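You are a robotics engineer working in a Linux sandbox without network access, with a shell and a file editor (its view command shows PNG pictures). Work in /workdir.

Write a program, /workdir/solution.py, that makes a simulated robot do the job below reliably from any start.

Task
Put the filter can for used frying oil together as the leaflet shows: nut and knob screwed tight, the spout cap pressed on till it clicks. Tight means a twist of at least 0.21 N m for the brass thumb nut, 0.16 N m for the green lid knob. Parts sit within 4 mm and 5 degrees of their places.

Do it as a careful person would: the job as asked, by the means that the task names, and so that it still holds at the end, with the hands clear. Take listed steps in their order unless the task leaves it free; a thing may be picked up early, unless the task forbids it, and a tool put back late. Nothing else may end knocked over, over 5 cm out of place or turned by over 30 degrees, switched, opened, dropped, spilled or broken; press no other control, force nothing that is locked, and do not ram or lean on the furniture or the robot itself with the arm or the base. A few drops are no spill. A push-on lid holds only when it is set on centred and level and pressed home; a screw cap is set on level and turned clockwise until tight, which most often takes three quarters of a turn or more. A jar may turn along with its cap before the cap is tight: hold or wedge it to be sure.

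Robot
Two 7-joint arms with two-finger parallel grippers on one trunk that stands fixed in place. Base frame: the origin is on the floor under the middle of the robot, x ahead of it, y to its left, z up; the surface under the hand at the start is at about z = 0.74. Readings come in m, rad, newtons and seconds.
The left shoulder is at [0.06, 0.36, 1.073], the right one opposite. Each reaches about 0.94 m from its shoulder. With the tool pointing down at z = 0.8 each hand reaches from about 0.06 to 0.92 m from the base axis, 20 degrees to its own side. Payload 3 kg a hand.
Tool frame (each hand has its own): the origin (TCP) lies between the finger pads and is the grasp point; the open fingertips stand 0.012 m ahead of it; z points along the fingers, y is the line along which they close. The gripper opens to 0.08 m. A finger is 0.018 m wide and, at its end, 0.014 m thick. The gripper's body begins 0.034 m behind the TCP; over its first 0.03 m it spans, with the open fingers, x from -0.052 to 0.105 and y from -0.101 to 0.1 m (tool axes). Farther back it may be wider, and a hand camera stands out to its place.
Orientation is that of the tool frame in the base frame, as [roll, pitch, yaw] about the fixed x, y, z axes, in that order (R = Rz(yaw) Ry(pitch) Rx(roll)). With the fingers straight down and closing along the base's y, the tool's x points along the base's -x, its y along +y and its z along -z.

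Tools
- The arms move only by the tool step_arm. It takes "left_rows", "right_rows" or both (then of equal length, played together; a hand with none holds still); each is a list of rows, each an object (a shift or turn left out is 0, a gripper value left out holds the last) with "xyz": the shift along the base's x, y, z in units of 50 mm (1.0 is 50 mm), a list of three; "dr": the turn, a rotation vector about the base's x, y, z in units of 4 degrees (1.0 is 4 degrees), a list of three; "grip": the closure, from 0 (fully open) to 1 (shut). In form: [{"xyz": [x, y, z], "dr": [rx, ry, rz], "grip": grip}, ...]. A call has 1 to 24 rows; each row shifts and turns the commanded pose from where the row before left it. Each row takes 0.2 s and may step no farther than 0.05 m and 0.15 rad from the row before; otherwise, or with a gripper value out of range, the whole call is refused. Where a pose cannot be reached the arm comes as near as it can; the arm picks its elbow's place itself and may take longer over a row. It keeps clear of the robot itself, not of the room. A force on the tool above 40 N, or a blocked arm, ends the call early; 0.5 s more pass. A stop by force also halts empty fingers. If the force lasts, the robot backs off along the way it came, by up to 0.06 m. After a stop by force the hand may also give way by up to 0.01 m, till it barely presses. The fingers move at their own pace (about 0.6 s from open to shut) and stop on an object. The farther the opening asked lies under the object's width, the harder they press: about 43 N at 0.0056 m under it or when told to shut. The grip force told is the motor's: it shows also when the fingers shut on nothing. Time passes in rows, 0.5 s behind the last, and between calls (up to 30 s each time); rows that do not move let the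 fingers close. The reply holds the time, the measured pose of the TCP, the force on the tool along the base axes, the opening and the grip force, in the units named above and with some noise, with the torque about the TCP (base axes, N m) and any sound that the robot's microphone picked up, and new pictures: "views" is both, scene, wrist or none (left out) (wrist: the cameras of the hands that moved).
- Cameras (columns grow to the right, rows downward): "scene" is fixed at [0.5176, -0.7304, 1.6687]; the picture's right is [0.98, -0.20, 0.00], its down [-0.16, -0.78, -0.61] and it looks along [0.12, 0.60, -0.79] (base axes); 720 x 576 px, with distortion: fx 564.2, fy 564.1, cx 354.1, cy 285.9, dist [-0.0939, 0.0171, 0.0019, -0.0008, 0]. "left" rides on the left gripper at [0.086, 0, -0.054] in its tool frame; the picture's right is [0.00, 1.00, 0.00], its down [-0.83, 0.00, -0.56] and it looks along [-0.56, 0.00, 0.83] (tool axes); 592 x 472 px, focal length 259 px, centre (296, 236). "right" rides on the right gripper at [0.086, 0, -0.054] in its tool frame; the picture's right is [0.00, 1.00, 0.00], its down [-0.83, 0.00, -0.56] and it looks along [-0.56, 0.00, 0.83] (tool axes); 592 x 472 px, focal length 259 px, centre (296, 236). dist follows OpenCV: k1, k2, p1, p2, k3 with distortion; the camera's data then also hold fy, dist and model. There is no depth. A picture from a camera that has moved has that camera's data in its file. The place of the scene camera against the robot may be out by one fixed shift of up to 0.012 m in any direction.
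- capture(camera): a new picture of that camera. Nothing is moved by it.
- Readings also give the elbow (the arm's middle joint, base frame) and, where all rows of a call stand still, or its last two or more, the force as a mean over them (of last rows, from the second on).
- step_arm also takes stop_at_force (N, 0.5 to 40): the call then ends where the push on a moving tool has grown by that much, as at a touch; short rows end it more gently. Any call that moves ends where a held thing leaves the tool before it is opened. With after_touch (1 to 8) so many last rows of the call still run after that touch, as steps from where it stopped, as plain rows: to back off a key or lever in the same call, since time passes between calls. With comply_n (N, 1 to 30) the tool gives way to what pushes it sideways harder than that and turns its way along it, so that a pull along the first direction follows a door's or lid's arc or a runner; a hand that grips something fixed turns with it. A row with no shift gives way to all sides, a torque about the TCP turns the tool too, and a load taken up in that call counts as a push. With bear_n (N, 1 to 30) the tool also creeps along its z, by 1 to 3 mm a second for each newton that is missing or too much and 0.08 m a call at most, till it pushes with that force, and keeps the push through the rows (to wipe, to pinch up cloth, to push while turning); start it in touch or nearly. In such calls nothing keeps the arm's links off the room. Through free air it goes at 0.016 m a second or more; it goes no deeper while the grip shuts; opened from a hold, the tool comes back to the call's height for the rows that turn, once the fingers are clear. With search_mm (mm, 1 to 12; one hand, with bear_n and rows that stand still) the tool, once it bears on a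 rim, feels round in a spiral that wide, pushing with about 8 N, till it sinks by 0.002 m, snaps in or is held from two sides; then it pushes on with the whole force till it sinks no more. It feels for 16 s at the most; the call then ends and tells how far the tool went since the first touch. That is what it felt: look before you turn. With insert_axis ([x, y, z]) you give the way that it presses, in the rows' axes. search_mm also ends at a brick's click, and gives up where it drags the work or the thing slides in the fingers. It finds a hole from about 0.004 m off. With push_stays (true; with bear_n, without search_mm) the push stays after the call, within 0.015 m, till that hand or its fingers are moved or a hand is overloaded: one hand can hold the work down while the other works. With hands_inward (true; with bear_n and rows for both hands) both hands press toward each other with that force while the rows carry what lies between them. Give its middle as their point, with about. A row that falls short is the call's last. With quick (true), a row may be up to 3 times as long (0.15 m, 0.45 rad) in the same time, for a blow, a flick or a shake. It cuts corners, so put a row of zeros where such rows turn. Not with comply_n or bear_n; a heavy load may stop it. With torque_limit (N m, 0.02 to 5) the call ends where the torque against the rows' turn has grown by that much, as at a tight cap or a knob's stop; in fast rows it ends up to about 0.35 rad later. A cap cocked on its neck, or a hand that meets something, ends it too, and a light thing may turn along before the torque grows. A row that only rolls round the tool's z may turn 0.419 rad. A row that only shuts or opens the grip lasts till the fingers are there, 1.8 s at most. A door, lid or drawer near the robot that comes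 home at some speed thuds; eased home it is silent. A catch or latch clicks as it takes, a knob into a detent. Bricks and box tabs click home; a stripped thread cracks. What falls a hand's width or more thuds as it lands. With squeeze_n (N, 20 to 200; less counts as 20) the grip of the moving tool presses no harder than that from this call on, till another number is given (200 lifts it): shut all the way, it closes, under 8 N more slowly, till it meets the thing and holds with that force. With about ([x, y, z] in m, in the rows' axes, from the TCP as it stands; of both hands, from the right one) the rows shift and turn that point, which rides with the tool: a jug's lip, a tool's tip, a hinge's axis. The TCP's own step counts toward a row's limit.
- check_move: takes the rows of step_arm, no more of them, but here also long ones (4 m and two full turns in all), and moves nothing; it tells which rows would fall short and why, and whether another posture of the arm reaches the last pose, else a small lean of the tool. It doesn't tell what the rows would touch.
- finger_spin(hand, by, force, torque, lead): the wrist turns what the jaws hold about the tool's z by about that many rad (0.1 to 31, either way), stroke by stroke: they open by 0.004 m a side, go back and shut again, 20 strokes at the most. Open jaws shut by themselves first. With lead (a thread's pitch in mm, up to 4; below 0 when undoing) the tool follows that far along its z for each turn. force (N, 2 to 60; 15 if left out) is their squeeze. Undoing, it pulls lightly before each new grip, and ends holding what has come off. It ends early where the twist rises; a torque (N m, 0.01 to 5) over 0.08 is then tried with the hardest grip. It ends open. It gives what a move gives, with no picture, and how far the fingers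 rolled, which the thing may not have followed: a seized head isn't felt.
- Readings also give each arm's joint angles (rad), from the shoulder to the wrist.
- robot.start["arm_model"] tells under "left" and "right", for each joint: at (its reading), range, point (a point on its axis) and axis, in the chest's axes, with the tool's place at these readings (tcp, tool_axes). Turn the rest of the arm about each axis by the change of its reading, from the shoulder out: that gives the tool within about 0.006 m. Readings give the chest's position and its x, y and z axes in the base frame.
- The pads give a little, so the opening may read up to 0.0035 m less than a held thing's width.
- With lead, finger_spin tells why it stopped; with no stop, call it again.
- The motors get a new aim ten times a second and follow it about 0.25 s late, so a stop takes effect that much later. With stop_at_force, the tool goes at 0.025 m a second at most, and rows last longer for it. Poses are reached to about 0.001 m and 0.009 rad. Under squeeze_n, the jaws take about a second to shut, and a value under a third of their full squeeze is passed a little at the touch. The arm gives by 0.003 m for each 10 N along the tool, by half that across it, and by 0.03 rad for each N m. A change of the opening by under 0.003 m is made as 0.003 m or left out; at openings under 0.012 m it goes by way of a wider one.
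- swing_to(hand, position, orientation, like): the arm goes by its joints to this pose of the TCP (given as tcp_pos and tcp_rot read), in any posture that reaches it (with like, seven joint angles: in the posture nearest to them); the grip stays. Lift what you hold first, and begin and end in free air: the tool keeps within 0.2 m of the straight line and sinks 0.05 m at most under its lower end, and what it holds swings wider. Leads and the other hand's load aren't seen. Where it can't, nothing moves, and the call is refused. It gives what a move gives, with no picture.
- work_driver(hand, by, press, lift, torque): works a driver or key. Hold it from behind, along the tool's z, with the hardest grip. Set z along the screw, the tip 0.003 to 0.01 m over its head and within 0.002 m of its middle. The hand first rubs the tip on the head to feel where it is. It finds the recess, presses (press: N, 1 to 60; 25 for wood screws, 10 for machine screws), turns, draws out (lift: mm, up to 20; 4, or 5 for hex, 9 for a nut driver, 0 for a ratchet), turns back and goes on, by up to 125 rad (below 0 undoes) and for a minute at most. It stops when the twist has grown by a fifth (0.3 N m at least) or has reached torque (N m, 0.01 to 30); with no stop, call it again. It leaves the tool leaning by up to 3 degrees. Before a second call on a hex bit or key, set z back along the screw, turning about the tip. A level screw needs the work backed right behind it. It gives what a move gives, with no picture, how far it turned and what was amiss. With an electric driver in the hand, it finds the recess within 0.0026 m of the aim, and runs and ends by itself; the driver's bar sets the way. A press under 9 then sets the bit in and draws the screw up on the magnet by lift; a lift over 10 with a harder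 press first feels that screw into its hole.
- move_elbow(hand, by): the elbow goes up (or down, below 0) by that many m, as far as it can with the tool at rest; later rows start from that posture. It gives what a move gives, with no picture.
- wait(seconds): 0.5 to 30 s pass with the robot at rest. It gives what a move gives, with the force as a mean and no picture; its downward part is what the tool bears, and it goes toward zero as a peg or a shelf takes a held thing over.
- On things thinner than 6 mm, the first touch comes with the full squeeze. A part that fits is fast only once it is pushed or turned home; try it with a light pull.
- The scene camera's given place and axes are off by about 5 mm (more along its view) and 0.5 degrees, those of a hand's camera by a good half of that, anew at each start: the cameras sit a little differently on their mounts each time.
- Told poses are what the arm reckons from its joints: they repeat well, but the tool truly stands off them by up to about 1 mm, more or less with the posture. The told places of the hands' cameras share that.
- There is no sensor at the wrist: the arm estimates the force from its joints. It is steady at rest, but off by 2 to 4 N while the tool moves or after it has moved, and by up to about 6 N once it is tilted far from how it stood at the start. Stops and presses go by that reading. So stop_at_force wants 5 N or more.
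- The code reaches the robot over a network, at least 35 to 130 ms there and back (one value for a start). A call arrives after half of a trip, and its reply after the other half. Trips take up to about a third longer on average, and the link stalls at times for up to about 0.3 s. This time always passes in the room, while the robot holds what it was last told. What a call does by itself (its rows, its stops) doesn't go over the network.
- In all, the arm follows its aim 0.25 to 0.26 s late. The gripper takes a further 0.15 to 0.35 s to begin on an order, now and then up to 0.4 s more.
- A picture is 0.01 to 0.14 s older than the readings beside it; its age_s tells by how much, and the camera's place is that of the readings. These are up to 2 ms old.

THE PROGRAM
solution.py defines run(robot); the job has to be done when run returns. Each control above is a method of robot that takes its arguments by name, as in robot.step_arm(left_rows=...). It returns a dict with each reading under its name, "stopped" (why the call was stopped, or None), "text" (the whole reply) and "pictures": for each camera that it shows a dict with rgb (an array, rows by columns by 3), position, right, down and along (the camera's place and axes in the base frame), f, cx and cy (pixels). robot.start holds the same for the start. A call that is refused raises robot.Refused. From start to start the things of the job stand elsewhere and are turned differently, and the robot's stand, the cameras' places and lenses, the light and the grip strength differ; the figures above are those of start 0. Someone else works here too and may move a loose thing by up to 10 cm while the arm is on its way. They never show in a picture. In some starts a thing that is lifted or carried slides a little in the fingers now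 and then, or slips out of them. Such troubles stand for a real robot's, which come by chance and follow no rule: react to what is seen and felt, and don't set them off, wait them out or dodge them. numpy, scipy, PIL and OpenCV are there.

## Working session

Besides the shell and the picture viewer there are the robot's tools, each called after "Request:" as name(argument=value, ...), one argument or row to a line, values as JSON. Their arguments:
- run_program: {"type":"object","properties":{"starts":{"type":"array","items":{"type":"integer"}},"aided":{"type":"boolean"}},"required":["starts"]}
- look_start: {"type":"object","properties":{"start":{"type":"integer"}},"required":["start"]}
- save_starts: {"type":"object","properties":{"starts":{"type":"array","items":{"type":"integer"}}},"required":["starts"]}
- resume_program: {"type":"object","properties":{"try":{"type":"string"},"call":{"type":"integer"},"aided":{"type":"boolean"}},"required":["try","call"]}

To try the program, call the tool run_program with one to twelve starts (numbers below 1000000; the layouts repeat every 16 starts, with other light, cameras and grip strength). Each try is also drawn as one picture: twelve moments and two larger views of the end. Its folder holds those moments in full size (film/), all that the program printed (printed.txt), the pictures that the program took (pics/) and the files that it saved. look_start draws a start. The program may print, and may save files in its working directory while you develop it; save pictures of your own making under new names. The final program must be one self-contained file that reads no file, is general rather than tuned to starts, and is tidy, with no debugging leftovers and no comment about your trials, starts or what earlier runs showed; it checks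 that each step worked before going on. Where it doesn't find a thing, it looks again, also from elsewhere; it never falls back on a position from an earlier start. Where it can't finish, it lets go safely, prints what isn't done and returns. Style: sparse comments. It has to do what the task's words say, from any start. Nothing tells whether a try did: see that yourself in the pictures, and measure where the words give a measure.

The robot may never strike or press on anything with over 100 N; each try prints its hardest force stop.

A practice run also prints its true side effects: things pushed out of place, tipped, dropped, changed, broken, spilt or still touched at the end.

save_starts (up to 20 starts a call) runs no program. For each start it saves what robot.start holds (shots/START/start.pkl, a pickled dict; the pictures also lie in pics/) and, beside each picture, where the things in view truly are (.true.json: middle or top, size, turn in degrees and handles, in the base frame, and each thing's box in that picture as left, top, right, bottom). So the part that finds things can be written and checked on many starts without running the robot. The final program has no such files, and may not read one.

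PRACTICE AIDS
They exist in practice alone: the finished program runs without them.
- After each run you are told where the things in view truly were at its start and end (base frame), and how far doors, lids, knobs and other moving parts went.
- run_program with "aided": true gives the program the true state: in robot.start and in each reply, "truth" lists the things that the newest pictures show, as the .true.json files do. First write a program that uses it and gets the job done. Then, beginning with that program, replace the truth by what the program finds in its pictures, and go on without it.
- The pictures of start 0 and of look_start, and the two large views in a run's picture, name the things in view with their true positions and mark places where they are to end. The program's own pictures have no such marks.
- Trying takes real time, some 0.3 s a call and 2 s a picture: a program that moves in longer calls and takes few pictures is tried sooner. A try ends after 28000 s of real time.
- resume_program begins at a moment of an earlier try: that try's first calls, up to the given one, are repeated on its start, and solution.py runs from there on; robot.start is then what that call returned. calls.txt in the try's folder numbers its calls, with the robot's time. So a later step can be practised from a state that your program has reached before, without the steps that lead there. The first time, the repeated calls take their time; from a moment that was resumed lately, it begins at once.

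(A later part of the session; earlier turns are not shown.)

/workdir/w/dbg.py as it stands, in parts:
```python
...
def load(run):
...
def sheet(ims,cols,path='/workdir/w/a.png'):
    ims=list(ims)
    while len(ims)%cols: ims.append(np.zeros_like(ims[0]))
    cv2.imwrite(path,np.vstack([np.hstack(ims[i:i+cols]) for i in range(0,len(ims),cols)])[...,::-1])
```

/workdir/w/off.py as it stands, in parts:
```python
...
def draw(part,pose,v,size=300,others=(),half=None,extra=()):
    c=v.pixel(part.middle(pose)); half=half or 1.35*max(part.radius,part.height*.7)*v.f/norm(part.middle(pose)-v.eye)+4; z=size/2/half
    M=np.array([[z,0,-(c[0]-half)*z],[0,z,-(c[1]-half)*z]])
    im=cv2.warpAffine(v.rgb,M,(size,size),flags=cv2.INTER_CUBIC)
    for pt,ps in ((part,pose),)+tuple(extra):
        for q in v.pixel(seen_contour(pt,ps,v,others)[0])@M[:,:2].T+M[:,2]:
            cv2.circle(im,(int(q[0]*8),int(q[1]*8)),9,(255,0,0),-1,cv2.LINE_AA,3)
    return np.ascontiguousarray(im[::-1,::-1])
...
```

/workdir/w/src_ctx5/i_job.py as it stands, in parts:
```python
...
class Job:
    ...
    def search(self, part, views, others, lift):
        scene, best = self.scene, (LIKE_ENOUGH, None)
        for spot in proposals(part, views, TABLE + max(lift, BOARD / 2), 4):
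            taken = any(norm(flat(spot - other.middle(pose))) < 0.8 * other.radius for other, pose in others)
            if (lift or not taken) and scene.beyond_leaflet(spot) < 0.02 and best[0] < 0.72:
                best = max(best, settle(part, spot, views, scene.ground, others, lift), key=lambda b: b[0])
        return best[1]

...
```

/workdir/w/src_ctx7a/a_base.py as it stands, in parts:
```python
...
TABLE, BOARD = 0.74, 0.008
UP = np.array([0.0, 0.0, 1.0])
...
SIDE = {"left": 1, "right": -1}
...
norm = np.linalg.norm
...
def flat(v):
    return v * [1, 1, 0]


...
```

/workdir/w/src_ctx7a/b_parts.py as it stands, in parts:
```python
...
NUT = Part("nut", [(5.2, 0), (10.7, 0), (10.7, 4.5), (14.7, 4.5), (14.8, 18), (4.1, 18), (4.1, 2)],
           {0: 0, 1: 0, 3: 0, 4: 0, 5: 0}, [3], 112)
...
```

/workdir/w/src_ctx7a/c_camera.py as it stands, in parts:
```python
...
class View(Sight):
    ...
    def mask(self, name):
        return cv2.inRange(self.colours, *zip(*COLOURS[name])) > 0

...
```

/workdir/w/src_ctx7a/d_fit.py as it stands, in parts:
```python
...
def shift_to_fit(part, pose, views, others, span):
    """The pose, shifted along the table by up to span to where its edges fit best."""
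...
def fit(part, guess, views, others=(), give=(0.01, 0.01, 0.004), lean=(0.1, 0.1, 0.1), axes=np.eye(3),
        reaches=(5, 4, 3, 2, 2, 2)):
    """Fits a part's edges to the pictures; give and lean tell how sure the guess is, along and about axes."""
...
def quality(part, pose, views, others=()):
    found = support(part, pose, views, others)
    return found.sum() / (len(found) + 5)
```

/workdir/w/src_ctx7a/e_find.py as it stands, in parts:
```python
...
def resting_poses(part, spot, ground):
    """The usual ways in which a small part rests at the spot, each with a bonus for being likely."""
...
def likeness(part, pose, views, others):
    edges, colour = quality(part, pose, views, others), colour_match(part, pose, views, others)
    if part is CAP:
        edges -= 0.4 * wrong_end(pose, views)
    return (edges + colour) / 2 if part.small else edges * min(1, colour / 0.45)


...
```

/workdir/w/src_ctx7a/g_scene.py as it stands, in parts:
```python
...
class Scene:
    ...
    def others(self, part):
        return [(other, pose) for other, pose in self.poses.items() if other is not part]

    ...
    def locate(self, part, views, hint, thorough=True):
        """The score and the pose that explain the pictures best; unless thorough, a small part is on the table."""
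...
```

```bash
cd /workdir && cat > w/loads.py <<'EOF'
import re,sys,glob,numpy as np
np.set_printoptions(precision=1,suppress=True)
for f in sorted(sum([glob.glob(f'/workdir/runs/{r}_*/dbg.txt') for r in sys.argv[1:]],[])):
    part=None; first=None
    for l in open(f):
        m=re.search(r'PICK (\w+)',l)
        if m: part=m.group(1); first=None
        m=re.search(r'v(\d+) .*load hold \[(.*?)\] (\S+) seen \[(.*?)\] (\S+) true \[(.*?)\] tilt (\S+)/(\S+) q (\S+)',l)
        if m:
            h,s,t=(np.array(m.group(k).split(),float) for k in (2,4,6))
            if first is None: first=h,s,t,float(m.group(8))
            moved=np.linalg.norm(t-first[2])>1.6 or abs(float(m.group(8))-first[3])>2; err=np.linalg.norm(h-t)>1.6 or abs(float(m.group(7))-float(m.group(8)))>3.5
            if moved or err: print(f.split('/')[-2][4:],'v'+m.group(1),part,'true slide',t-first[2],'seen slide',s-first[1],'hold err',h-t,'lean',m.group(3),'tilt',m.group(7),m.group(8),'q',m.group(9))
EOF
python w/loads.py 027 031; grep -h "spout" runs/031_*/dbg.txt | grep -v -e level -e '!!' | awk '{d=$(NF-1)-$NF; if (d>180) d-=360; if (d<-180) d+=360; if (d>7||d<-7) print}' | head -30
```

```text
start0 v39 NUT true slide [-0.5 -0.4  5.7] seen slide [-0.6  0.   6.1] hold err [-0.4  0.1 -0.1] lean -0.2 tilt 0.4 0 q 0.73
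start0 v54 LID true slide [0. 0. 0.] seen slide [0. 0. 0.] hold err [-0.5  0.3  1.7] lean -5.2 tilt 5.3 5 q 0.72
start0 v55 LID true slide [-0.1 -0.6  0.4] seen slide [ 0.1 -0.1 -0.1] hold err [-0.3  0.8  1.2] lean -5.2 tilt 0.1 0 q 0.73
start1 v52 LID true slide [0. 0. 0.] seen slide [0. 0. 0.] hold err [ 0.2 -0.5  2.3] lean -0.2 tilt 5.9 6 q 0.7
start11 v12 BOWL true slide [-0.5  0.3  0.2] seen slide [ 0.4 -0.3 -0.4] hold err [ 1.  -1.5  0.4] lean 0.5 tilt 0.2 1 q 0.65
start2 v41 SIEVE true slide [-0.4 -0.2  0.3] seen slide [ 0.2  0.2 -0.3] hold err [1.  0.1 0.4] lean -0.1 tilt 0.2 0 q 0.59
start2 v48 LID true slide [0. 0. 0.] seen slide [0. 0. 0.] hold err [ 0.7 -0.4  1.6] lean 0.0 tilt 0.3 0 q 0.69
start2 v56 KNOB true slide [0. 0. 0.] seen slide [0. 0. 0.] hold err [ 0.7 -0.2 -0.1] lean -30.3 tilt 80.9 76 q 0.54
start4 v43 LID true slide [0. 0. 0.] seen slide [0. 0. 0.] hold err [-0.8 -0.2  1.9] lean 0.5 tilt 0.4 0 q 0.66
start9 v11 BOWL true slide [0. 0. 0.] seen slide [0. 0. 0.] hold err [  0.9  -1.  -11.1] lean 0.3 tilt 0.1 1 q 0.07
start9 v12 BOWL true slide [-0.4  0.4 -0.2] seen slide [0. 0. 0.] hold err [  1.3  -1.4 -10.9] lean 0.3 tilt 0.3 2 q 0.11
start9 v67 LID true slide [0. 0. 0.] seen slide [0. 0. 0.] hold err [-0.5  0.4  1.6] lean -0.1 tilt 4.6 5 q 0.66
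start9 v79 LID true slide [0.  0.2 3.3] seen slide [0.1 0.  2.5] hold err [-0.5  0.3  0.4] lean 0.1 tilt 0.1 0 q 0.75
start16 v43 LID true slide [0. 0. 0.] seen slide [0. 0. 0.] hold err [-0.6  0.3  1.8] lean -19.3 tilt 5.7 6 q 0.75
start16 v55 LID true slide [0.6 0.4 1.4] seen slide [0.4 0.  1.7] hold err [-0.7 -0.4  1.3] lean -19.7 tilt 0.4 0 q 0.68
start17 v20 CARTRIDGE true slide [ 0.1  0.6 -0.6] seen slide [0. 0. 0.] hold err [ 0.3 -0.2  0.1] lean -0.1 tilt 0.1 1 q 0.58
start17 v54 LID true slide [-3.3  0.1  2.7] seen slide [-1.8  0.   3.5] hold err [0.5 0.  1.3] lean 26.2 tilt 0.9 1 q 0.81
start18 v47 SIEVE true slide [-1.   0.8  0. ] seen slide [-0.1  0.   0.1] hold err [ 0.4 -0.8  0.4] lean -0.6 tilt 0.2 0 q 0.71
start18 v55 LID true slide [ 0.6  0.5 -0.6] seen slide [-0.1  0.1  0. ] hold err [-1.  -0.3  1.9] lean 10.0 tilt 0.2 0 q 0.79
start18 v62 KNOB true slide [0. 0. 0.] seen slide [0. 0. 0.] hold err [-0.4  0.2 -0.3] lean -25.0 tilt 82.7 78 q 0.61
start18 v85 CAP true slide [0. 0. 0.] seen slide [0. 0. 0.] hold err [-0.8 -0.2  0.8] lean 69.8 tilt 92.7 89 q 0.79
start19 v60 LID true slide [0. 0. 0.] seen slide [0. 0. 0.] hold err [-0.2 -0.7  1.7] lean -4.8 tilt 0.3 0 q 0.74
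start19 v61 LID true slide [ 0.2 -1.  -0.8] seen slide [ 0.   0.2 -0.1] hold err [-0.4  0.5  2.4] lean -5.0 tilt 0.5 1 q 0.74
start19 v78 CAP true slide [0. 0. 0.] seen slide [0. 0. 0.] hold err [ 1.6  0.1 -1.8] lean -19.7 tilt 0.1 0 q 0.7
start21 v11 BOWL true slide [0. 0. 0.] seen slide [0. 0. 0.] hold err [  0.3   2.  -15.1] lean 0.0 tilt 0.3 2 q 0.12
start21 v79 SIEVE true slide [-0.7  0.9 -2.3] seen slide [-1.  -0.4 -1. ] hold err [ 0.3 -0.9  1.4] lean -0.3 tilt 0.4 2 q 0.56
start21 v91 LID true slide [0. 0. 0.] seen slide [0. 0. 0.] hold err [-0.2 -0.3  1.8] lean 4.7 tilt 0.4 0 q 0.77
start21 v110 KNOB true slide [0. 0. 0.] seen slide [0. 0. 0.] hold err [ -1.4   0.5 -12.9] lean -9.9 tilt 1.5 2 q 0.3
start21 v121 KNOB true slide [0. 0. 0.] seen slide [0. 0. 0.] hold err [-0.9 -0.3 -2.2] lean -125.3 tilt 176.2 178 q 0.52
start21 v126 KNOB true slide [0. 0. 0.] seen slide [0. 0. 0.] hold err [-0.1  0.1  1.3] lean -30.3 tilt 81.0 77 q 0.44
start23 v40 SIEVE true slide [0. 0. 0.] seen slide [0. 0. 0.] hold err [-1.2 -0.5  1.7] lean 1.2 tilt 1.2 1 q 0.34
start23 v48 LID true slide [0. 0. 0.] seen slide [0. 0. 0.] hold err [0.  0.8 2.1] lean 14.9 tilt 7.8 8 q 0.78
start23 v49 LID true slide [0.  1.6 0.8] seen slide [-0.1  0.   0.1] hold err [-0.1 -0.8  1.4] lean 14.8 tilt 0.3 0 q 0.8
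start25 v59 NUT true slide [0. 0. 0.] seen slide [0. 0. 0.] hold err [-0.2  0.   0.2] lean -0.0 tilt 0.0 180 q 0.61
start25 v60 NUT true slide [-0.2  0.6  0.4] seen slide [0. 0. 0.] hold err [ 0.  -0.6 -0.2] lean -0.0 tilt 0.0 180 q 0.63
start25 v63 NUT true slide [ 0.2 -0.3  0.4] seen slide [0. 0. 0.] hold err [-0.4  0.3 -0.2] lean -0.0 tilt 0.4 180 q 0.51
start25 v82 NUT true slide [-0.8 -0.3  3.9] seen slide [1.7 0.2 2.9] hold err [ 1.9  0.2 -0.8] lean 0.0 tilt 0.2 0 q 0.79
start26 v24 BOWL true slide [-0.7  0.3 -0.6] seen slide [-0.1 -0.1  0.1] hold err [ 0.3 -0.6  0.6] lean -0.1 tilt 0.1 0 q 0.67
start26 v64 LID true slide [0. 0. 0.] seen slide [0. 0. 0.] hold err [-0.4  0.4  1.5] lean 25.0 tilt 5.2 5 q 0.8
start26 v65 LID true slide [0.4 0.5 0.8] seen slide [0.  0.1 0. ] hold err [-0.8  0.   0.7] lean 25.0 tilt 0.2 0 q 0.73
start28 v24 BOWL true slide [ 0.1 -1.2  0.3] seen slide [ 0.1  0.1 -0.4] hold err [-0.3  0.5  0.4] lean -0.3 tilt 0.2 0 q 0.66
start28 v72 LID true slide [-0.6 -0.6 -0.3] seen slide [0.  0.1 0.1] hold err [-0.4 -0.1  1.1] lean 24.9 tilt 0.1 0 q 0.8
start28 v119 CAP true slide [ 0.6 -0.2  0. ] seen slide [ 2.8 -0.5 -3.2] hold err [ 1.4 -0.2 -2.4] lean -24.8 tilt 0.1 0 q 0.64
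start28 v122 CAP true slide [-0.3 -0.2  0. ] seen slide [ 2.8 -0.5 -3.2] hold err [ 2.3 -0.2 -2.4] lean -24.8 tilt 0.2 0 q 0.63
start29 v16 BOWL true slide [0. 0. 0.] seen slide [0. 0. 0.] hold err [ 0.9 -1.1  1.3] lean 0.0 tilt 0.9 1 q 0.67
start29 v17 BOWL true slide [-0.4 -1.3  0.1] seen slide [0.  0.1 0.2] hold err [1.3 0.3 1.4] lean -0.0 tilt 0.4 0 q 0.63
start29 v48 LID true slide [0. 0. 0.] seen slide [0. 0. 0.] hold err [1.  0.5 2. ] lean 4.9 tilt 0.2 0 q 0.73
start29 v49 LID true slide [ 1.1  0.7 -0.7] seen slide [-0.1  0.1  0. ] hold err [-0.2 -0.1  2.7] lean 4.8 tilt 0.3 0 q 0.78
start31 v55 LID true slide [ 1.2 -0.1 -0.2] seen slide [0.  0.1 0. ] hold err [-0.9  0.3  1.4] lean 0.0 tilt 0.5 1 q 0.64
[313 c151 v36 r431]   spout 102 93.0
[1842 c884 v146 r1863]   spout 100 90.0
[1954 c928 v154 r1959]   spout -116 86.0
[1975 c933 v156 r1975]   spout -124 86.0
[34 c20 v6 r78]   spout -110 93.0
[715 c343 v47 r1036]   spout 102 89.0
[856 c427 v66 r1148]   spout -112 89.0
[1129 c576 v82 r1411]   spout -112 88.0
[1146 c582 v84 r1421]   spout -106 88.0
[1184 c602 v90 r1448]   spout 96 88.0
[1286 c655 v103 r1519]   spout -114 88.0
[1303 c660 v105 r1532]   spout -134 88.0
[1343 c681 v111 r1560]   spout 128 88.0
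```

```bash
cd /workdir/w && cat > t8.py <<'EOF'
from dbg import *
V,d=load('031_start28'); views=[V[k] for k in range(97,103)]
ims=[]
for v in views:
    im=v.rgb.copy(); ims.append(im[::-1,::-1])
for v in views[:3]:
    im=v.rgb.copy(); im[v.mask('handle')]=(255,0,0); im[v.mask('can')]=(0,255,0); ims.append(im[::-1,::-1])
sheet(ims,3); print(d['cams'])
EOF
python t8.py
```

```text
{'left': (array([ 0.,  0., -0., -0., -0.,  0.]), array([67.71, 71.6 , 67.28], dtype=float32)), 'right': (array([ 0., -0., -0.,  0., -0., -0.]), array([108.71, 109.22, 105.51], dtype=float32))}
```

View /workdir/w/a.png

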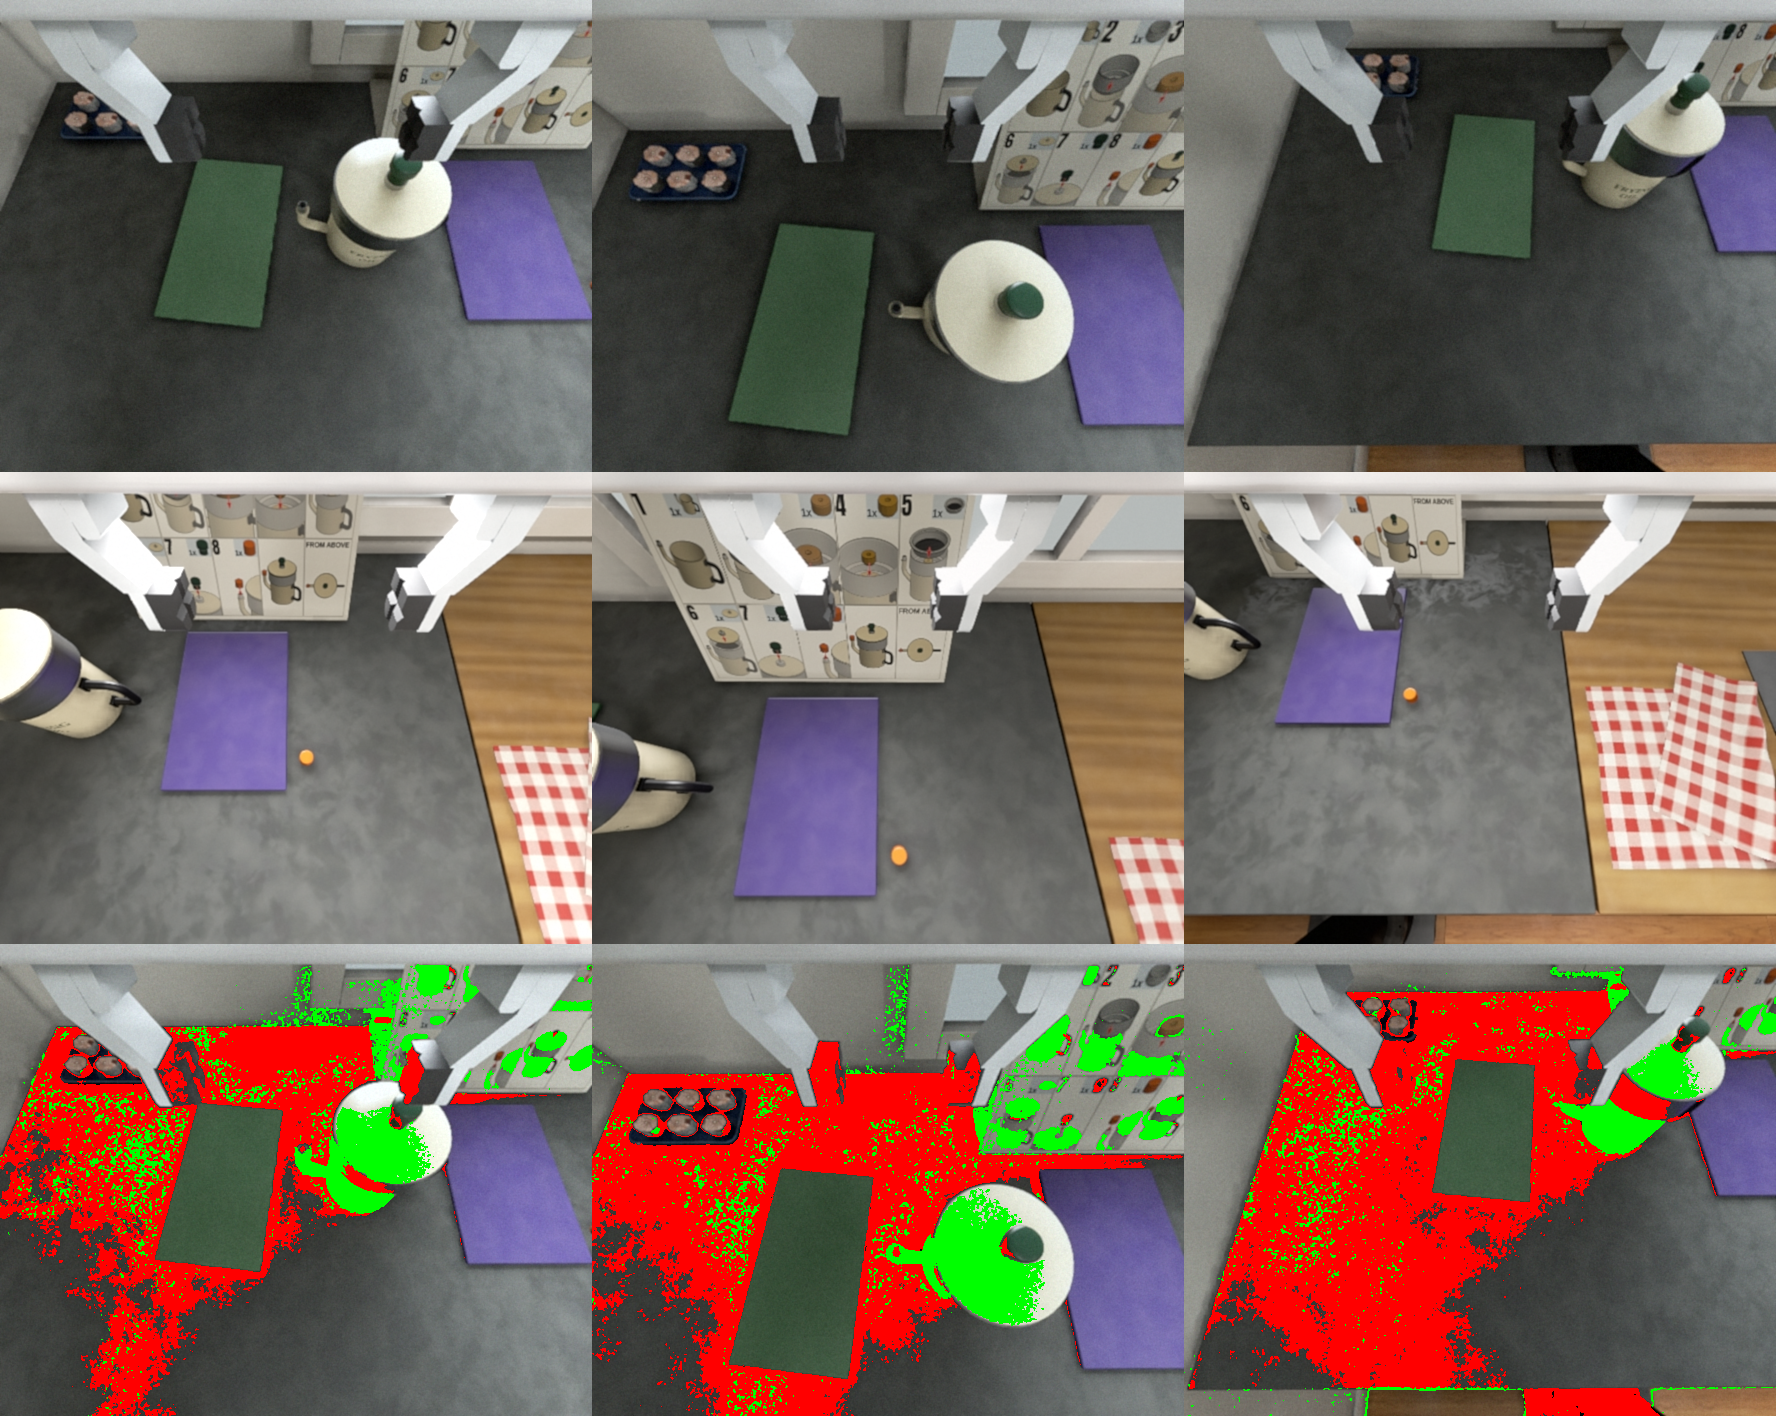

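```bash
cd /workdir/w && cat > t8.py <<'EOF'
from dbg import *
import re
V,d=load('031_start25')
for k,(t,n,tag,h) in enumerate(d['trace']):
    if 392<=k<=404 or 274<=k<=281: print(k+1,round(t,1),tag,*( (h[s][:3]*1000,h[s][16:19],round(h[s][19]*1000,1)) for s in (['left'] if k>300 else ['right'])))
views=[V[54],V[55]]; sc=views[0].scene; hint=sc.poses.pop(NUT); o=sc.others(NUT)
print(hint, sc.locate(NUT,views,hint))
for g,b in list(resting_poses(NUT,flat(hint.foot)+TABLE*UP,sc.ground))[:3]:
    p=shift_to_fit(NUT,g,views,o,.012); p2=fit(NUT,p,views,o); print(g,likeness(NUT,p,views,o),likeness(NUT,p2,views,o),quality(NUT,p2,views,o),p2)
sheet([draw(NUT,hint,v,400) for v in views],2)
EOF
python t8.py; cd ..; grep -h -B3 "lowered" runs/031_*/dbg.txt | grep -A3 -E "PUT_IN" | grep lowered | wc -l; awk '/PICK /{p=$NF} /lowered/{print p,$0}' runs/031_*/dbg.txt | cut -d' ' -f1,7- | sort | head -90
```

```text
275 627.4 put_in right (array([619.6,  49.3, 884.6]), array([ 3. ,  1.5, -0.5]), np.float64(29.4))
276 628.1 put_in right (array([621. ,  49.4, 885.5]), array([ 3.2,  1.5, -1.1]), np.float64(29.4))
277 628.9 put_in right (array([620.2,  50.1, 885.3]), array([ 3. ,  1.5, -0.8]), np.float64(29.4))
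278 629.7 put_in right (array([621.1,  49.5, 885. ]), array([ 2.9,  1.3, -1.1]), np.float64(29.4))
279 630.4 put_in right (array([620.1,  50.1, 884.6]), array([ 3.3,  1. , -1.1]), np.float64(29.4))
280 633.2 put_in right (array([620.3,  50.2, 869.8]), array([ 3.7,  0.1, -1. ]), np.float64(29.4))
281 635.2 put_in right (array([620.8,  50. , 931.2]), array([ 3.2, -0.2, -3.4]), np.float64(29.4))
282 638.6 put_in right (array([ 608.8,   56.8, 1017.1]), array([ 3. , -1.1, -2.6]), np.float64(29.4))
393 873.5 put_in left (array([620.5,  49.5, 931. ]), array([ 0.3, -3. , -1. ]), np.float64(28.8))
394 874.2 put_in left (array([620.4,  49.4, 931.2]), array([ 0.5, -3. , -0.8]), np.float64(28.8))
395 875.1 put_in left (array([622. ,  49.6, 930.9]), array([-0.7, -1.9, -0.4]), np.float64(28.8))
396 878.1 put_in left (array([622.4,  49.7, 884.5]), array([-0.7, -2.1,  0.4]), np.float64(28.8))
397 878.9 put_in left (array([621.7,  49.3, 886. ]), array([-0.2, -0.6, -0.7]), np.float64(28.8))
398 879.6 put_in left (array([622. ,  49.9, 885.2]), array([ 1.9, -4.6,  1.6]), np.float64(28.8))
399 880.4 put_in left (array([621.6,  50. , 884.4]), array([-0.1, -1. ,  0.6]), np.float64(28.8))
400 881.2 put_in left (array([620.9,  48.8, 885.3]), array([ 0.9, -2.4, -0.4]), np.float64(28.8))
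401 882.7 put_in left (array([621.3,  49.7, 880.1]), array([ 0.9, -4. ,  1.2]), np.float64(28.8))
402 884.4 put_in left (array([621.5,  49.4, 931.4]), array([ 1.6, -0.5, -1.5]), np.float64(28.8))
403 888.3 put_in left (array([ 632.5,   42.6, 1017.7]), array([-0.5, -2.2, -1.7]), np.float64(28.8))
404 889.0 put_in left (array([ 632.5,   42.6, 1017.7]), array([-0.5, -2.1, -1.7]), np.float64(28.8))
405 894.6 put_in left (array([ 610.2,   43. , 1018.1]), array([ 1.9, -1.4, -3.6]), np.float64(28.8))
Pose(foot=array([ 0.61, -0.12,  0.74]), axis=array([-0., -0.,  1.])) (np.float64(0.7270535018043626), Pose(foot=array([ 0.61, -0.12,  0.74]), axis=array([-0.,  0.,  1.])))
Pose(foot=array([ 0.61, -0.12,  0.74]), axis=array([0., 0., 1.])) 0.5248471357714922 0.6876850053934691 0.7070719668173268 Pose(foot=array([ 0.61, -0.12,  0.74]), axis=array([ 0.01, -0.03,  1.  ]))
Pose(foot=array([ 0.61, -0.12,  0.76]), axis=array([-0., -0., -1.])) 0.6639524716302216 0.706178974522834 0.7387976037383294 Pose(foot=array([ 0.61, -0.12,  0.76]), axis=array([-0.01,  0.04, -1.  ]))
Pose(foot=array([ 0.6 , -0.12,  0.75]), axis=array([1., 0., 0.])) 0.447541361187188 0.4903349596157145 0.3606150661246644 Pose(foot=array([ 0.6 , -0.12,  0.75]), axis=array([ 1.  ,  0.1 , -0.01]))
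62
BOWL  lowered to [ 0.   0.5 -1.1] F [-0.3  0.   0.3]
BOWL  lowered to [ 0.1 -0.  -0.7] F [ 0.4 -0.7 -0.3]
BOWL  lowered to [ 0.2 -0.3 -0.5] F [ 0.3 -0.1  0.3]
BOWL  lowered to [ 0.3 -0.9  0.2] F [-0.4 -0.4  0.5]
BOWL  lowered to [ 0.3 -1.2 -0.7] F [ 1.1 -0.4 -1.1]
BOWL  lowered to [ 0.6 -0.4  0.3] F [-0.8  0.6  0.8]
BOWL  lowered to [-0.1 -0.4 -1. ] F [-0.7  0.8  2. ]
BOWL  lowered to [-0.2 -0.6 -0.1] F [ 0.7  0.9 -0.8]
BOWL  lowered to [-0.3  0.1  0.5] F [-1.1  0.6  0.2]
BOWL  lowered to [-0.9  0.  -0.1] F [-0.8 -0.6  1.8]
BOWL  lowered to [0.5 0.2 0.2] F [ 2.  -0.3  1. ]
CAP  lowered to [-0.1  0.1  0.9] F [-1.   1.4  2.2]
CAP  lowered to [-0.1  0.5  1.8] F [-0.4 -0.7  0.8]
CAP  lowered to [-0.1 -0.3  1.4] F [-0.9 -0.3  0.9]
CAP  lowered to [-0.2  0.5  1.2] F [0.9 1.3 0.6]
CAP  lowered to [-0.3  0.3  1.3] F [-0.7  2.1 -0.5]
CAP  lowered to [-0.3  0.5  1.3] F [ 0.1  1.3 -0.1]
CAP  lowered to [-0.4  0.3  0.8] F [ 2.  -1.  -0.5]
CAP  lowered to [0.2 0.5 1.4] F [-1.7 -1.9  0.4]
CAP  lowered to [0.3 1.4 4.2] F [-0.1  2.5  0.3]
CARTRIDGE  lowered to [ 0.1  0.4 13.1] F [-0.8 -0.6  1.4]
CARTRIDGE  lowered to [ 0.1 -0.  12.2] F [-0.1  2.   0.8]
CARTRIDGE  lowered to [ 0.1 -0.  12.7] F [ 1.1 -2.1  1.8]
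CARTRIDGE  lowered to [ 0.1 -0.2 12.8] F [ 0.4  0.2 -0.3]
CARTRIDGE  lowered to [ 0.3  0.7 12.9] F [-0.3  0.3  0.5]
CARTRIDGE  lowered to [ 0.3 -0.6 12.3] F [-2.3  0.2 -0.6]
CARTRIDGE  lowered to [ 0.3 -0.8 14.5] F [-0.6  0.   0.7]
CARTRIDGE  lowered to [ 0.4  0.1 14. ] F [ 1.3 -1.5 -1.7]
CARTRIDGE  lowered to [ 0.5 -0.2 14.4] F [-0.8  0.  -1.5]
CARTRIDGE  lowered to [ 0.7 -0.8 13.8] F [-0.2  0.4  0.2]
CARTRIDGE  lowered to [-0.   0.7 14.2] F [-1.1 -0.8  0.7]
KNOB  lowered to [ 0.3 -0.   3.1] F [ 1.1 -0.3  1.3]
KNOB  lowered to [ 0.3 -0.2  3.1] F [-1.3  0.3  2.4]
KNOB  lowered to [-0.   0.2  3. ] F [ 1.4  0.1 -2.1]
KNOB  lowered to [-0.1  0.2  3.1] F [-1.6  0.2  1.6]
KNOB  lowered to [-0.1 -0.4  4.2] F [-1.1  0.   2.2]
KNOB  lowered to [-0.1 -0.7  3.2] F [-1.2 -0.1  1.1]
KNOB  lowered to [-0.2 -0.1  3. ] F [-1.   0.   1.4]
KNOB  lowered to [-0.2 -0.2  2.9] F [-0.9  0.2  1.2]
KNOB  lowered to [-0.4 -0.4  3.1] F [0.8 3.  2.4]
KNOB  lowered to [-0.9 -0.1  3.1] F [ 0.6  0.4 -1.6]
LID  lowered to [ 0.  -0.  -2.3] F [-0.4  0.5  1.1]
LID  lowered to [ 0.  -0.6 -1. ] F [-0.1 -1.7  0.3]
LID  lowered to [ 0.4 -0.4 -0.9] F [-1.9  0.7  0.6]
LID  lowered to [ 0.5  0.6 -1.4] F [-0.5 -0.8  2.2]
LID  lowered to [ 0.7  0.6 -1.6] F [-0.7 -0.1 -1.7]
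LID  lowered to [ 0.7 -0.4 -2.1] F [-0.9 -0.2  0.8]
LID  lowered to [ 0.8  0.  -1.6] F [-0.3 -0.6  2.3]
LID  lowered to [-0.2 -0.1 -1.2] F [0.7 1.5 0.2]
LID  lowered to [-0.4  0.6 -1.7] F [-1.9 -2.2  1.2]
LID  lowered to [-0.4 -0.1 -1.5] F [ 0.  -0.2  0.6]
NUT  lowered to [ 0.2 -0.1  7.4] F [1.5 1.9 0. ]
NUT  lowered to [ 0.8 -0.   7.7] F [ 0.7 -0.7 -1.1]
NUT  lowered to [-0.1  0.   8.2] F [-1.   1.4  2.9]
NUT  lowered to [-0.2  0.2  7.4] F [-2.  -0.6 -0.4]
NUT  lowered to [-0.3  0.4  7.1] F [-1.3  0.8  0. ]
NUT  lowered to [0.  0.2 7.7] F [ 1.2 -0.6  0.6]
NUT  lowered to [0.5 0.3 7.5] F [1.  0.7 0.4]
NUT  lowered to [0.6 0.4 9.9] F [ 0.8 -1.1  0.4]
NUT  lowered to [0.7 0.1 7.2] F [0.6 1.9 1.1]
NUT  lowered to [0.7 0.1 7.4] F [-1.1 -1.1  1.2]
SIEVE  lowered to [ 0.  -0.4 18.4] F [0.9 2.1 3.2]
SIEVE  lowered to [ 0.2  0.1 18.4] F [ 0.7 -1.9  2. ]
SIEVE  lowered to [ 0.2 -0.6 18.5] F [-0.3 -0.1  2.2]
SIEVE  lowered to [ 0.4 -0.2 19.7] F [-0.9 -0.8  0.8]
SIEVE  lowered to [ 0.4 -0.4 19.2] F [-0.6  1.5  4.3]
SIEVE  lowered to [ 0.8 -0.3 19.3] F [-0.3 -0.6  0.9]
SIEVE  lowered to [-0.1 -0.1 18.2] F [ 0.6 -0.4  2.1]
SIEVE  lowered to [-0.1 -0.1 20.3] F [-0.8 -2.3  1. ]
SIEVE  lowered to [-0.5 -0.  18.4] F [-0.3  2.  -0.3]
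SIEVE  lowered to [-1.  0. 19.] F [1.7 0.6 0.9]
```

View /workdir/w/a.png

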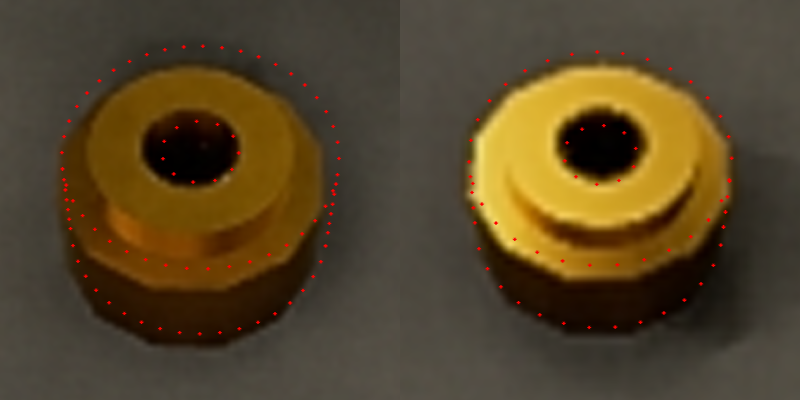

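```bash
cd /workdir/w && cat > t8.py <<'EOF'
from dbg import *
import re
for run in sorted(glob.glob('/workdir/runs/031_*')):
    V,d=load(run.split('/')[-1]); T=d['trace']
    ks=[k for k,(t,n,tag,h) in enumerate(T) if tag.startswith('steady') and (k+1==len(T) or not T[k+1][2].startswith('steady'))]
    for k in ks[:3]:
        if 'start28' not in run: k=next(j for j in range(k,0,-1) if not T[j][2].startswith('steady'))+7
        h=T[k][3]; print(run[-7:],k,end=' ')
        for s in SIDE:
            R=Rotation.from_euler('xyz',h[s][3:6]).as_matrix(); print(s,h[s][:3],'z',R[:,2],'x',R[:,0],'elb',h[s][6:9],end=' | ')
        print()
EOF
python t8.py; grep -n -i -E "short|clear|itself" /workdir/runs/031_start28/calls.txt | head; sed -n 786,793p /workdir/runs/031_start28/calls.txt | cut -c1-300; grep -c MOVED /workdir/runs/031_*/dbg.txt; grep MOVED /workdir/runs/031_*/dbg.txt | cut -c15-170
```

```text
start16 775 left [0.62 0.09 0.89] z [ 0.   -0.42 -0.91] x [-0.    0.91 -0.42] elb [0.27 0.33 1.32] | right [ 0.65 -0.01  0.96] z [ 0.01  0.   -1.  ] x [-0.26 -0.97 -0.  ] elb [ 0.27 -0.27  1.31] | 
start17 590 left [0.54 0.12 0.89] z [-0.09 -0.33 -0.94] x [ 0.25  0.91 -0.34] elb [0.21 0.32 1.36] | right [0.54 0.02 0.96] z [ 0. -0. -1.] x [-0. -1.  0.] elb [ 0.21 -0.28  1.35] | 
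start18 638 left [0.67 0.09 0.89] z [-0.01 -0.34 -0.94] x [-0.    0.94 -0.34] elb [0.28 0.28 1.3 ] | right [ 0.67 -0.02  0.96] z [ 0.01  0.   -1.  ] x [-0.26 -0.97 -0.  ] elb [ 0.29 -0.27  1.29] | 
start19 555 left [0.71 0.08 0.89] z [ 0.   -0.33 -0.94] x [-0.    0.94 -0.33] elb [0.31 0.3  1.28] | right [ 0.7  -0.02  0.96] z [ 0.01  0.   -1.  ] x [-0.26 -0.97 -0.  ] elb [ 0.31 -0.27  1.27] | 
start21 1029 left [0.66 0.13 0.89] z [-0.01 -0.5  -0.87] x [ 0.    0.87 -0.5 ] elb [0.27 0.3  1.31] | right [0.66 0.03 0.96] z [ 0. -0. -1.] x [-0.26 -0.97 -0.  ] elb [ 0.25 -0.2   1.28] | 
start23 509 left [0.73 0.12 0.89] z [-0.   -0.35 -0.94] x [-0.    0.94 -0.35] elb [0.32 0.3  1.27] | right [0.73 0.01 0.97] z [ 0.15  0.09 -0.98] x [-0.25 -0.96 -0.12] elb [ 0.32 -0.27  1.25] | 
start26 641 left [0.66 0.14 0.89] z [-0.   -0.43 -0.9 ] x [-0.    0.9  -0.43] elb [0.28 0.35 1.31] | right [0.66 0.04 0.96] z [ 0.01  0.   -1.  ] x [-0.26 -0.97 -0.  ] elb [ 0.3  -0.27  1.27] | 
start28 727 left [0.66 0.23 0.89] z [ 0.11 -0.41 -0.91] x [-0.23  0.88 -0.42] elb [0.26 0.34 1.33] | right [ 0.52 -0.42  1.14] z [-0.01 -0.   -1.  ] x [-0.17 -0.99  0.  ] elb [ 0.05 -0.37  1.4 ] | 
start28 751 left [0.66 0.23 0.89] z [ 0.11 -0.4  -0.91] x [-0.24  0.88 -0.42] elb [0.26 0.34 1.33] | right [ 0.52 -0.42  1.14] z [-0. -0. -1.] x [-0.17 -0.98  0.  ] elb [ 0.04 -0.37  1.4 ] | 
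start28 791 left [0.66 0.23 0.89] z [ 0.   -0.34 -0.94] x [-0.    0.94 -0.34] elb [0.26 0.33 1.33] | right [ 0.52 -0.42  1.15] z [ 0. -0. -1.] x [-0.17 -0.99  0.  ] elb [ 0.04 -0.36  1.4 ] | 
start29 568 left [0.71 0.19 0.89] z [ 0.   -0.34 -0.94] x [-0.    0.94 -0.34] elb [0.3  0.33 1.3 ] | right [0.71 0.08 0.97] z [ 0.14  0.1  -0.98] x [-0.25 -0.96 -0.14] elb [ 0.28 -0.19  1.24] | 
start31 571 left [0.66 0.25 0.89] z [-0.   -0.35 -0.94] x [-0.    0.94 -0.35] elb [0.26 0.37 1.33] | right [0.65 0.14 0.97] z [ 0.13  0.11 -0.98] x [ 0.01 -0.99 -0.11] elb [ 0.27 -0.18  1.25] | 
786 1570.7 s step_arm
787 1571.5 s step_arm
788 1572.2 s step_arm
789 1572.9 s step_arm
790 1573.7 s step_arm
791 1574.4 s step_arm
792 1579.0 s step_arm
793 1580.7 s step_arm
/workdir/runs/031_start16/dbg.txt:1
/workdir/runs/031_start17/dbg.txt:1
/workdir/runs/031_start18/dbg.txt:1
/workdir/runs/031_start19/dbg.txt:0
/workdir/runs/031_start21/dbg.txt:2
/workdir/runs/031_start23/dbg.txt:0
/workdir/runs/031_start24/dbg.txt:1
/workdir/runs/031_start25/dbg.txt:2
/workdir/runs/031_start26/dbg.txt:1
/workdir/runs/031_start28/dbg.txt:0
/workdir/runs/031_start29/dbg.txt:0
/workdir/runs/031_start31/dbg.txt:0
031_start16/dbg.txt:[1184 c611 v83 r1187]   MOVED can [0.745, -0.07, 0.795] -> [0.644, -0.011, 0.795] tilt 0 yaw -82.0 -79.0
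031_start17/dbg.txt:[986 c499 v66 r1060]   MOVED can [0.667, 0.02, 0.795] -> [0.532, 0.019, 0.795] tilt 0 yaw -92.0 -93.0
031_start18/dbg.txt:[1086 c548 v72 r1213]   MOVED can [0.67, -0.075, 0.795] -> [0.671, -0.017, 0.795] tilt 0 yaw -87.0 -88.0
031_start21/dbg.txt:[1814 c868 v140 r1842]   MOVED can [0.649, -0.03, 0.795] -> [0.651, -0.001, 0.795] tilt 0 yaw -89.0 -90.0
031_start21/dbg.txt:[1921 c909 v148 r1938]   MOVED can [0.651, -0.001, 0.795] -> [0.653, 0.028, 0.795] tilt 0 yaw -90.0 -94.0
031_start24/dbg.txt:[65 c24 v6 r120]   MOVED bowl [0.867, 0.077, 0.78] -> [0.943, 0.091, 0.78] tilt 0 yaw -147.0 -147.0
031_start25/dbg.txt:[188 c82 v16 r281]   MOVED can [0.65, -0.013, 0.795] -> [0.619, -0.042, 0.795] tilt 0 yaw -87.0 -85.0
031_start25/dbg.txt:[532 c226 v48 r653]   MOVED can [0.619, -0.042, 0.795] -> [0.62, 0.048, 0.795] tilt 0 yaw -85.0 -86.0
031_start26/dbg.txt:[363 c150 v36 r709]   MOVED nut [0.54, -0.283, 0.757] -> [0.606, -0.278, 0.757] tilt 0 yaw 91.0 90.0
```

View /workdir/runs/031_start28/film.png

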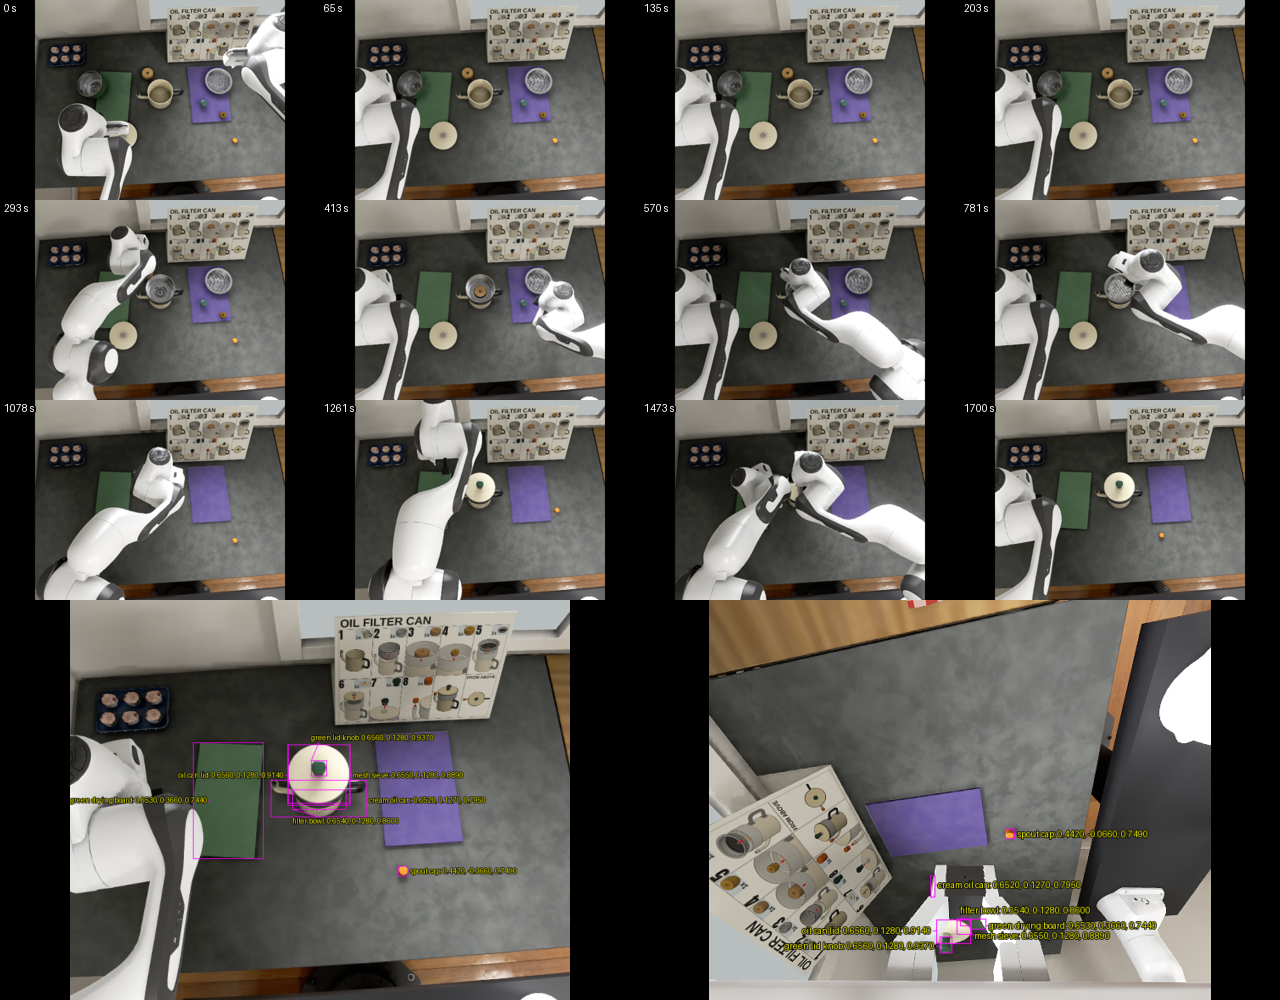

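```bash
cd /workdir/w && cat > t8.py <<'EOF'
from dbg import *
V,d=load('031_start28'); T=d['trace']
for k in list(range(712,717))+list(range(783,792)):
    h=T[k][3]; print(k+1,end=' ')
    for s in SIDE:
        R=Rotation.from_euler('xyz',h[s][3:6]).as_matrix(); print(s,h[s][:3]*1000,'z',R[:,2],'x',R[:,0],'elb',h[s][6:9],end=' | ')
    print(h['right'][9:16])
EOF
python t8.py
```

```text
713 left [655.5 232.9 891.6] z [ 0.11 -0.41 -0.91] x [-0.23  0.88 -0.42] elb [0.25 0.35 1.33] | right [ 520.  -420.4 1150. ] z [ 0. -0. -1.] x [-0.17 -0.99  0.  ] elb [ 0.04 -0.37  1.4 ] | [ 0.01 -0.3  -0.12  2.19 -0.04  1.25 -1.5 ]
714 left [655.5 233.  891.5] z [ 0.11 -0.41 -0.91] x [-0.23  0.88 -0.42] elb [0.25 0.35 1.33] | right [ 520.  -420.4 1150. ] z [ 0. -0. -1.] x [-0.17 -0.99  0.  ] elb [ 0.04 -0.37  1.4 ] | [ 0.01 -0.3  -0.12  2.19 -0.04  1.25 -1.5 ]
715 left [655.  232.5 891.1] z [ 0.11 -0.41 -0.91] x [-0.23  0.88 -0.42] elb [0.25 0.35 1.33] | right [653.1 125.7 985.5] z [ 0.14  0.11 -0.98] x [ 0.01 -0.99 -0.11] elb [ 0.28 -0.22  1.27] | [ 0.5   0.69  0.25  1.35 -0.2   0.95 -0.78]
716 left [655.  232.5 891.1] z [ 0.11 -0.41 -0.91] x [-0.23  0.88 -0.42] elb [0.25 0.35 1.33] | right [653.2 126.  966.5] z [ 0.14  0.11 -0.98] x [ 0.01 -0.99 -0.11] elb [ 0.28 -0.21  1.26] | [ 0.5   0.71  0.25  1.36 -0.2   0.92 -0.78]
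717 left [654.6 232.1 891.3] z [ 0.11 -0.41 -0.91] x [-0.23  0.88 -0.42] elb [0.25 0.35 1.33] | right [655.  126.6 966.5] z [ 0.14  0.11 -0.98] x [ 0.   -0.99 -0.11] elb [ 0.28 -0.21  1.26] | [ 0.5   0.72  0.25  1.35 -0.2   0.91 -0.78]
784 left [656.9 231.3 890.5] z [ 0.   -0.35 -0.94] x [-0.    0.94 -0.35] elb [0.26 0.33 1.33] | right [ 519.2 -420.1 1135. ] z [-0. -0. -1.] x [-0.17 -0.98  0.  ] elb [ 0.05 -0.37  1.4 ] | [-0.05 -0.3  -0.07  2.23 -0.02  1.21 -1.51]
785 left [656.8 231.1 890. ] z [ 0.   -0.34 -0.94] x [-0.    0.94 -0.34] elb [0.26 0.33 1.33] | right [ 519.2 -420.1 1135. ] z [-0. -0. -1.] x [-0.17 -0.98  0.  ] elb [ 0.05 -0.37  1.4 ] | [-0.05 -0.3  -0.07  2.23 -0.02  1.21 -1.51]
786 left [656.3 230.6 890.6] z [ 0.   -0.34 -0.94] x [-0.    0.94 -0.34] elb [0.26 0.33 1.33] | right [ 653.8  126.2 1076.7] z [ 0.14  0.11 -0.98] x [ 0.01 -0.99 -0.11] elb [ 0.27 -0.22  1.28] | [ 0.48  0.65  0.3   1.19 -0.2   1.15 -0.79]
787 left [656.3 230.9 890.6] z [ 0.   -0.34 -0.94] x [-0.    0.94 -0.34] elb [0.26 0.33 1.33] | right [ 653.9  126.1 1074.8] z [ 0.13  0.11 -0.98] x [ 0.01 -0.99 -0.11] elb [ 0.27 -0.22  1.28] | [ 0.48  0.65  0.3   1.2  -0.2   1.15 -0.79]
788 left [656.3 230.8 890.6] z [ 0.   -0.34 -0.94] x [-0.    0.94 -0.34] elb [0.26 0.33 1.33] | right [ 653.9  126.1 1074.8] z [ 0.13  0.11 -0.98] x [ 0.01 -0.99 -0.11] elb [ 0.27 -0.22  1.28] | [ 0.48  0.65  0.3   1.2  -0.2   1.15 -0.79]
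789 left [656.3 230.8 890.6] z [ 0.   -0.34 -0.94] x [-0.    0.94 -0.34] elb [0.26 0.33 1.33] | right [ 653.9  126.1 1074.8] z [ 0.13  0.11 -0.98] x [ 0.01 -0.99 -0.11] elb [ 0.27 -0.22  1.28] | [ 0.48  0.65  0.3   1.2  -0.2   1.15 -0.79]
790 left [656.3 230.8 890.6] z [ 0.   -0.34 -0.94] x [-0.    0.94 -0.34] elb [0.26 0.33 1.33] | right [ 653.9  126.1 1074.8] z [ 0.13  0.11 -0.98] x [ 0.01 -0.99 -0.11] elb [ 0.27 -0.22  1.28] | [ 0.48  0.65  0.3   1.2  -0.2   1.15 -0.79]
791 left [656.3 230.8 890.6] z [ 0.   -0.34 -0.94] x [-0.    0.94 -0.34] elb [0.26 0.33 1.33] | right [ 653.9  126.1 1074.8] z [ 0.13  0.11 -0.98] x [ 0.01 -0.99 -0.11] elb [ 0.27 -0.22  1.28] | [ 0.48  0.65  0.3   1.2  -0.2   1.15 -0.79]
792 left [656.5 230.9 890.4] z [ 0.   -0.34 -0.94] x [-0.    0.94 -0.34] elb [0.26 0.33 1.33] | right [ 520.4 -420.4 1149.6] z [ 0. -0. -1.] x [-0.17 -0.99  0.  ] elb [ 0.04 -0.36  1.4 ] | [-0.05 -0.3  -0.07  2.19 -0.02  1.25 -1.51]
```

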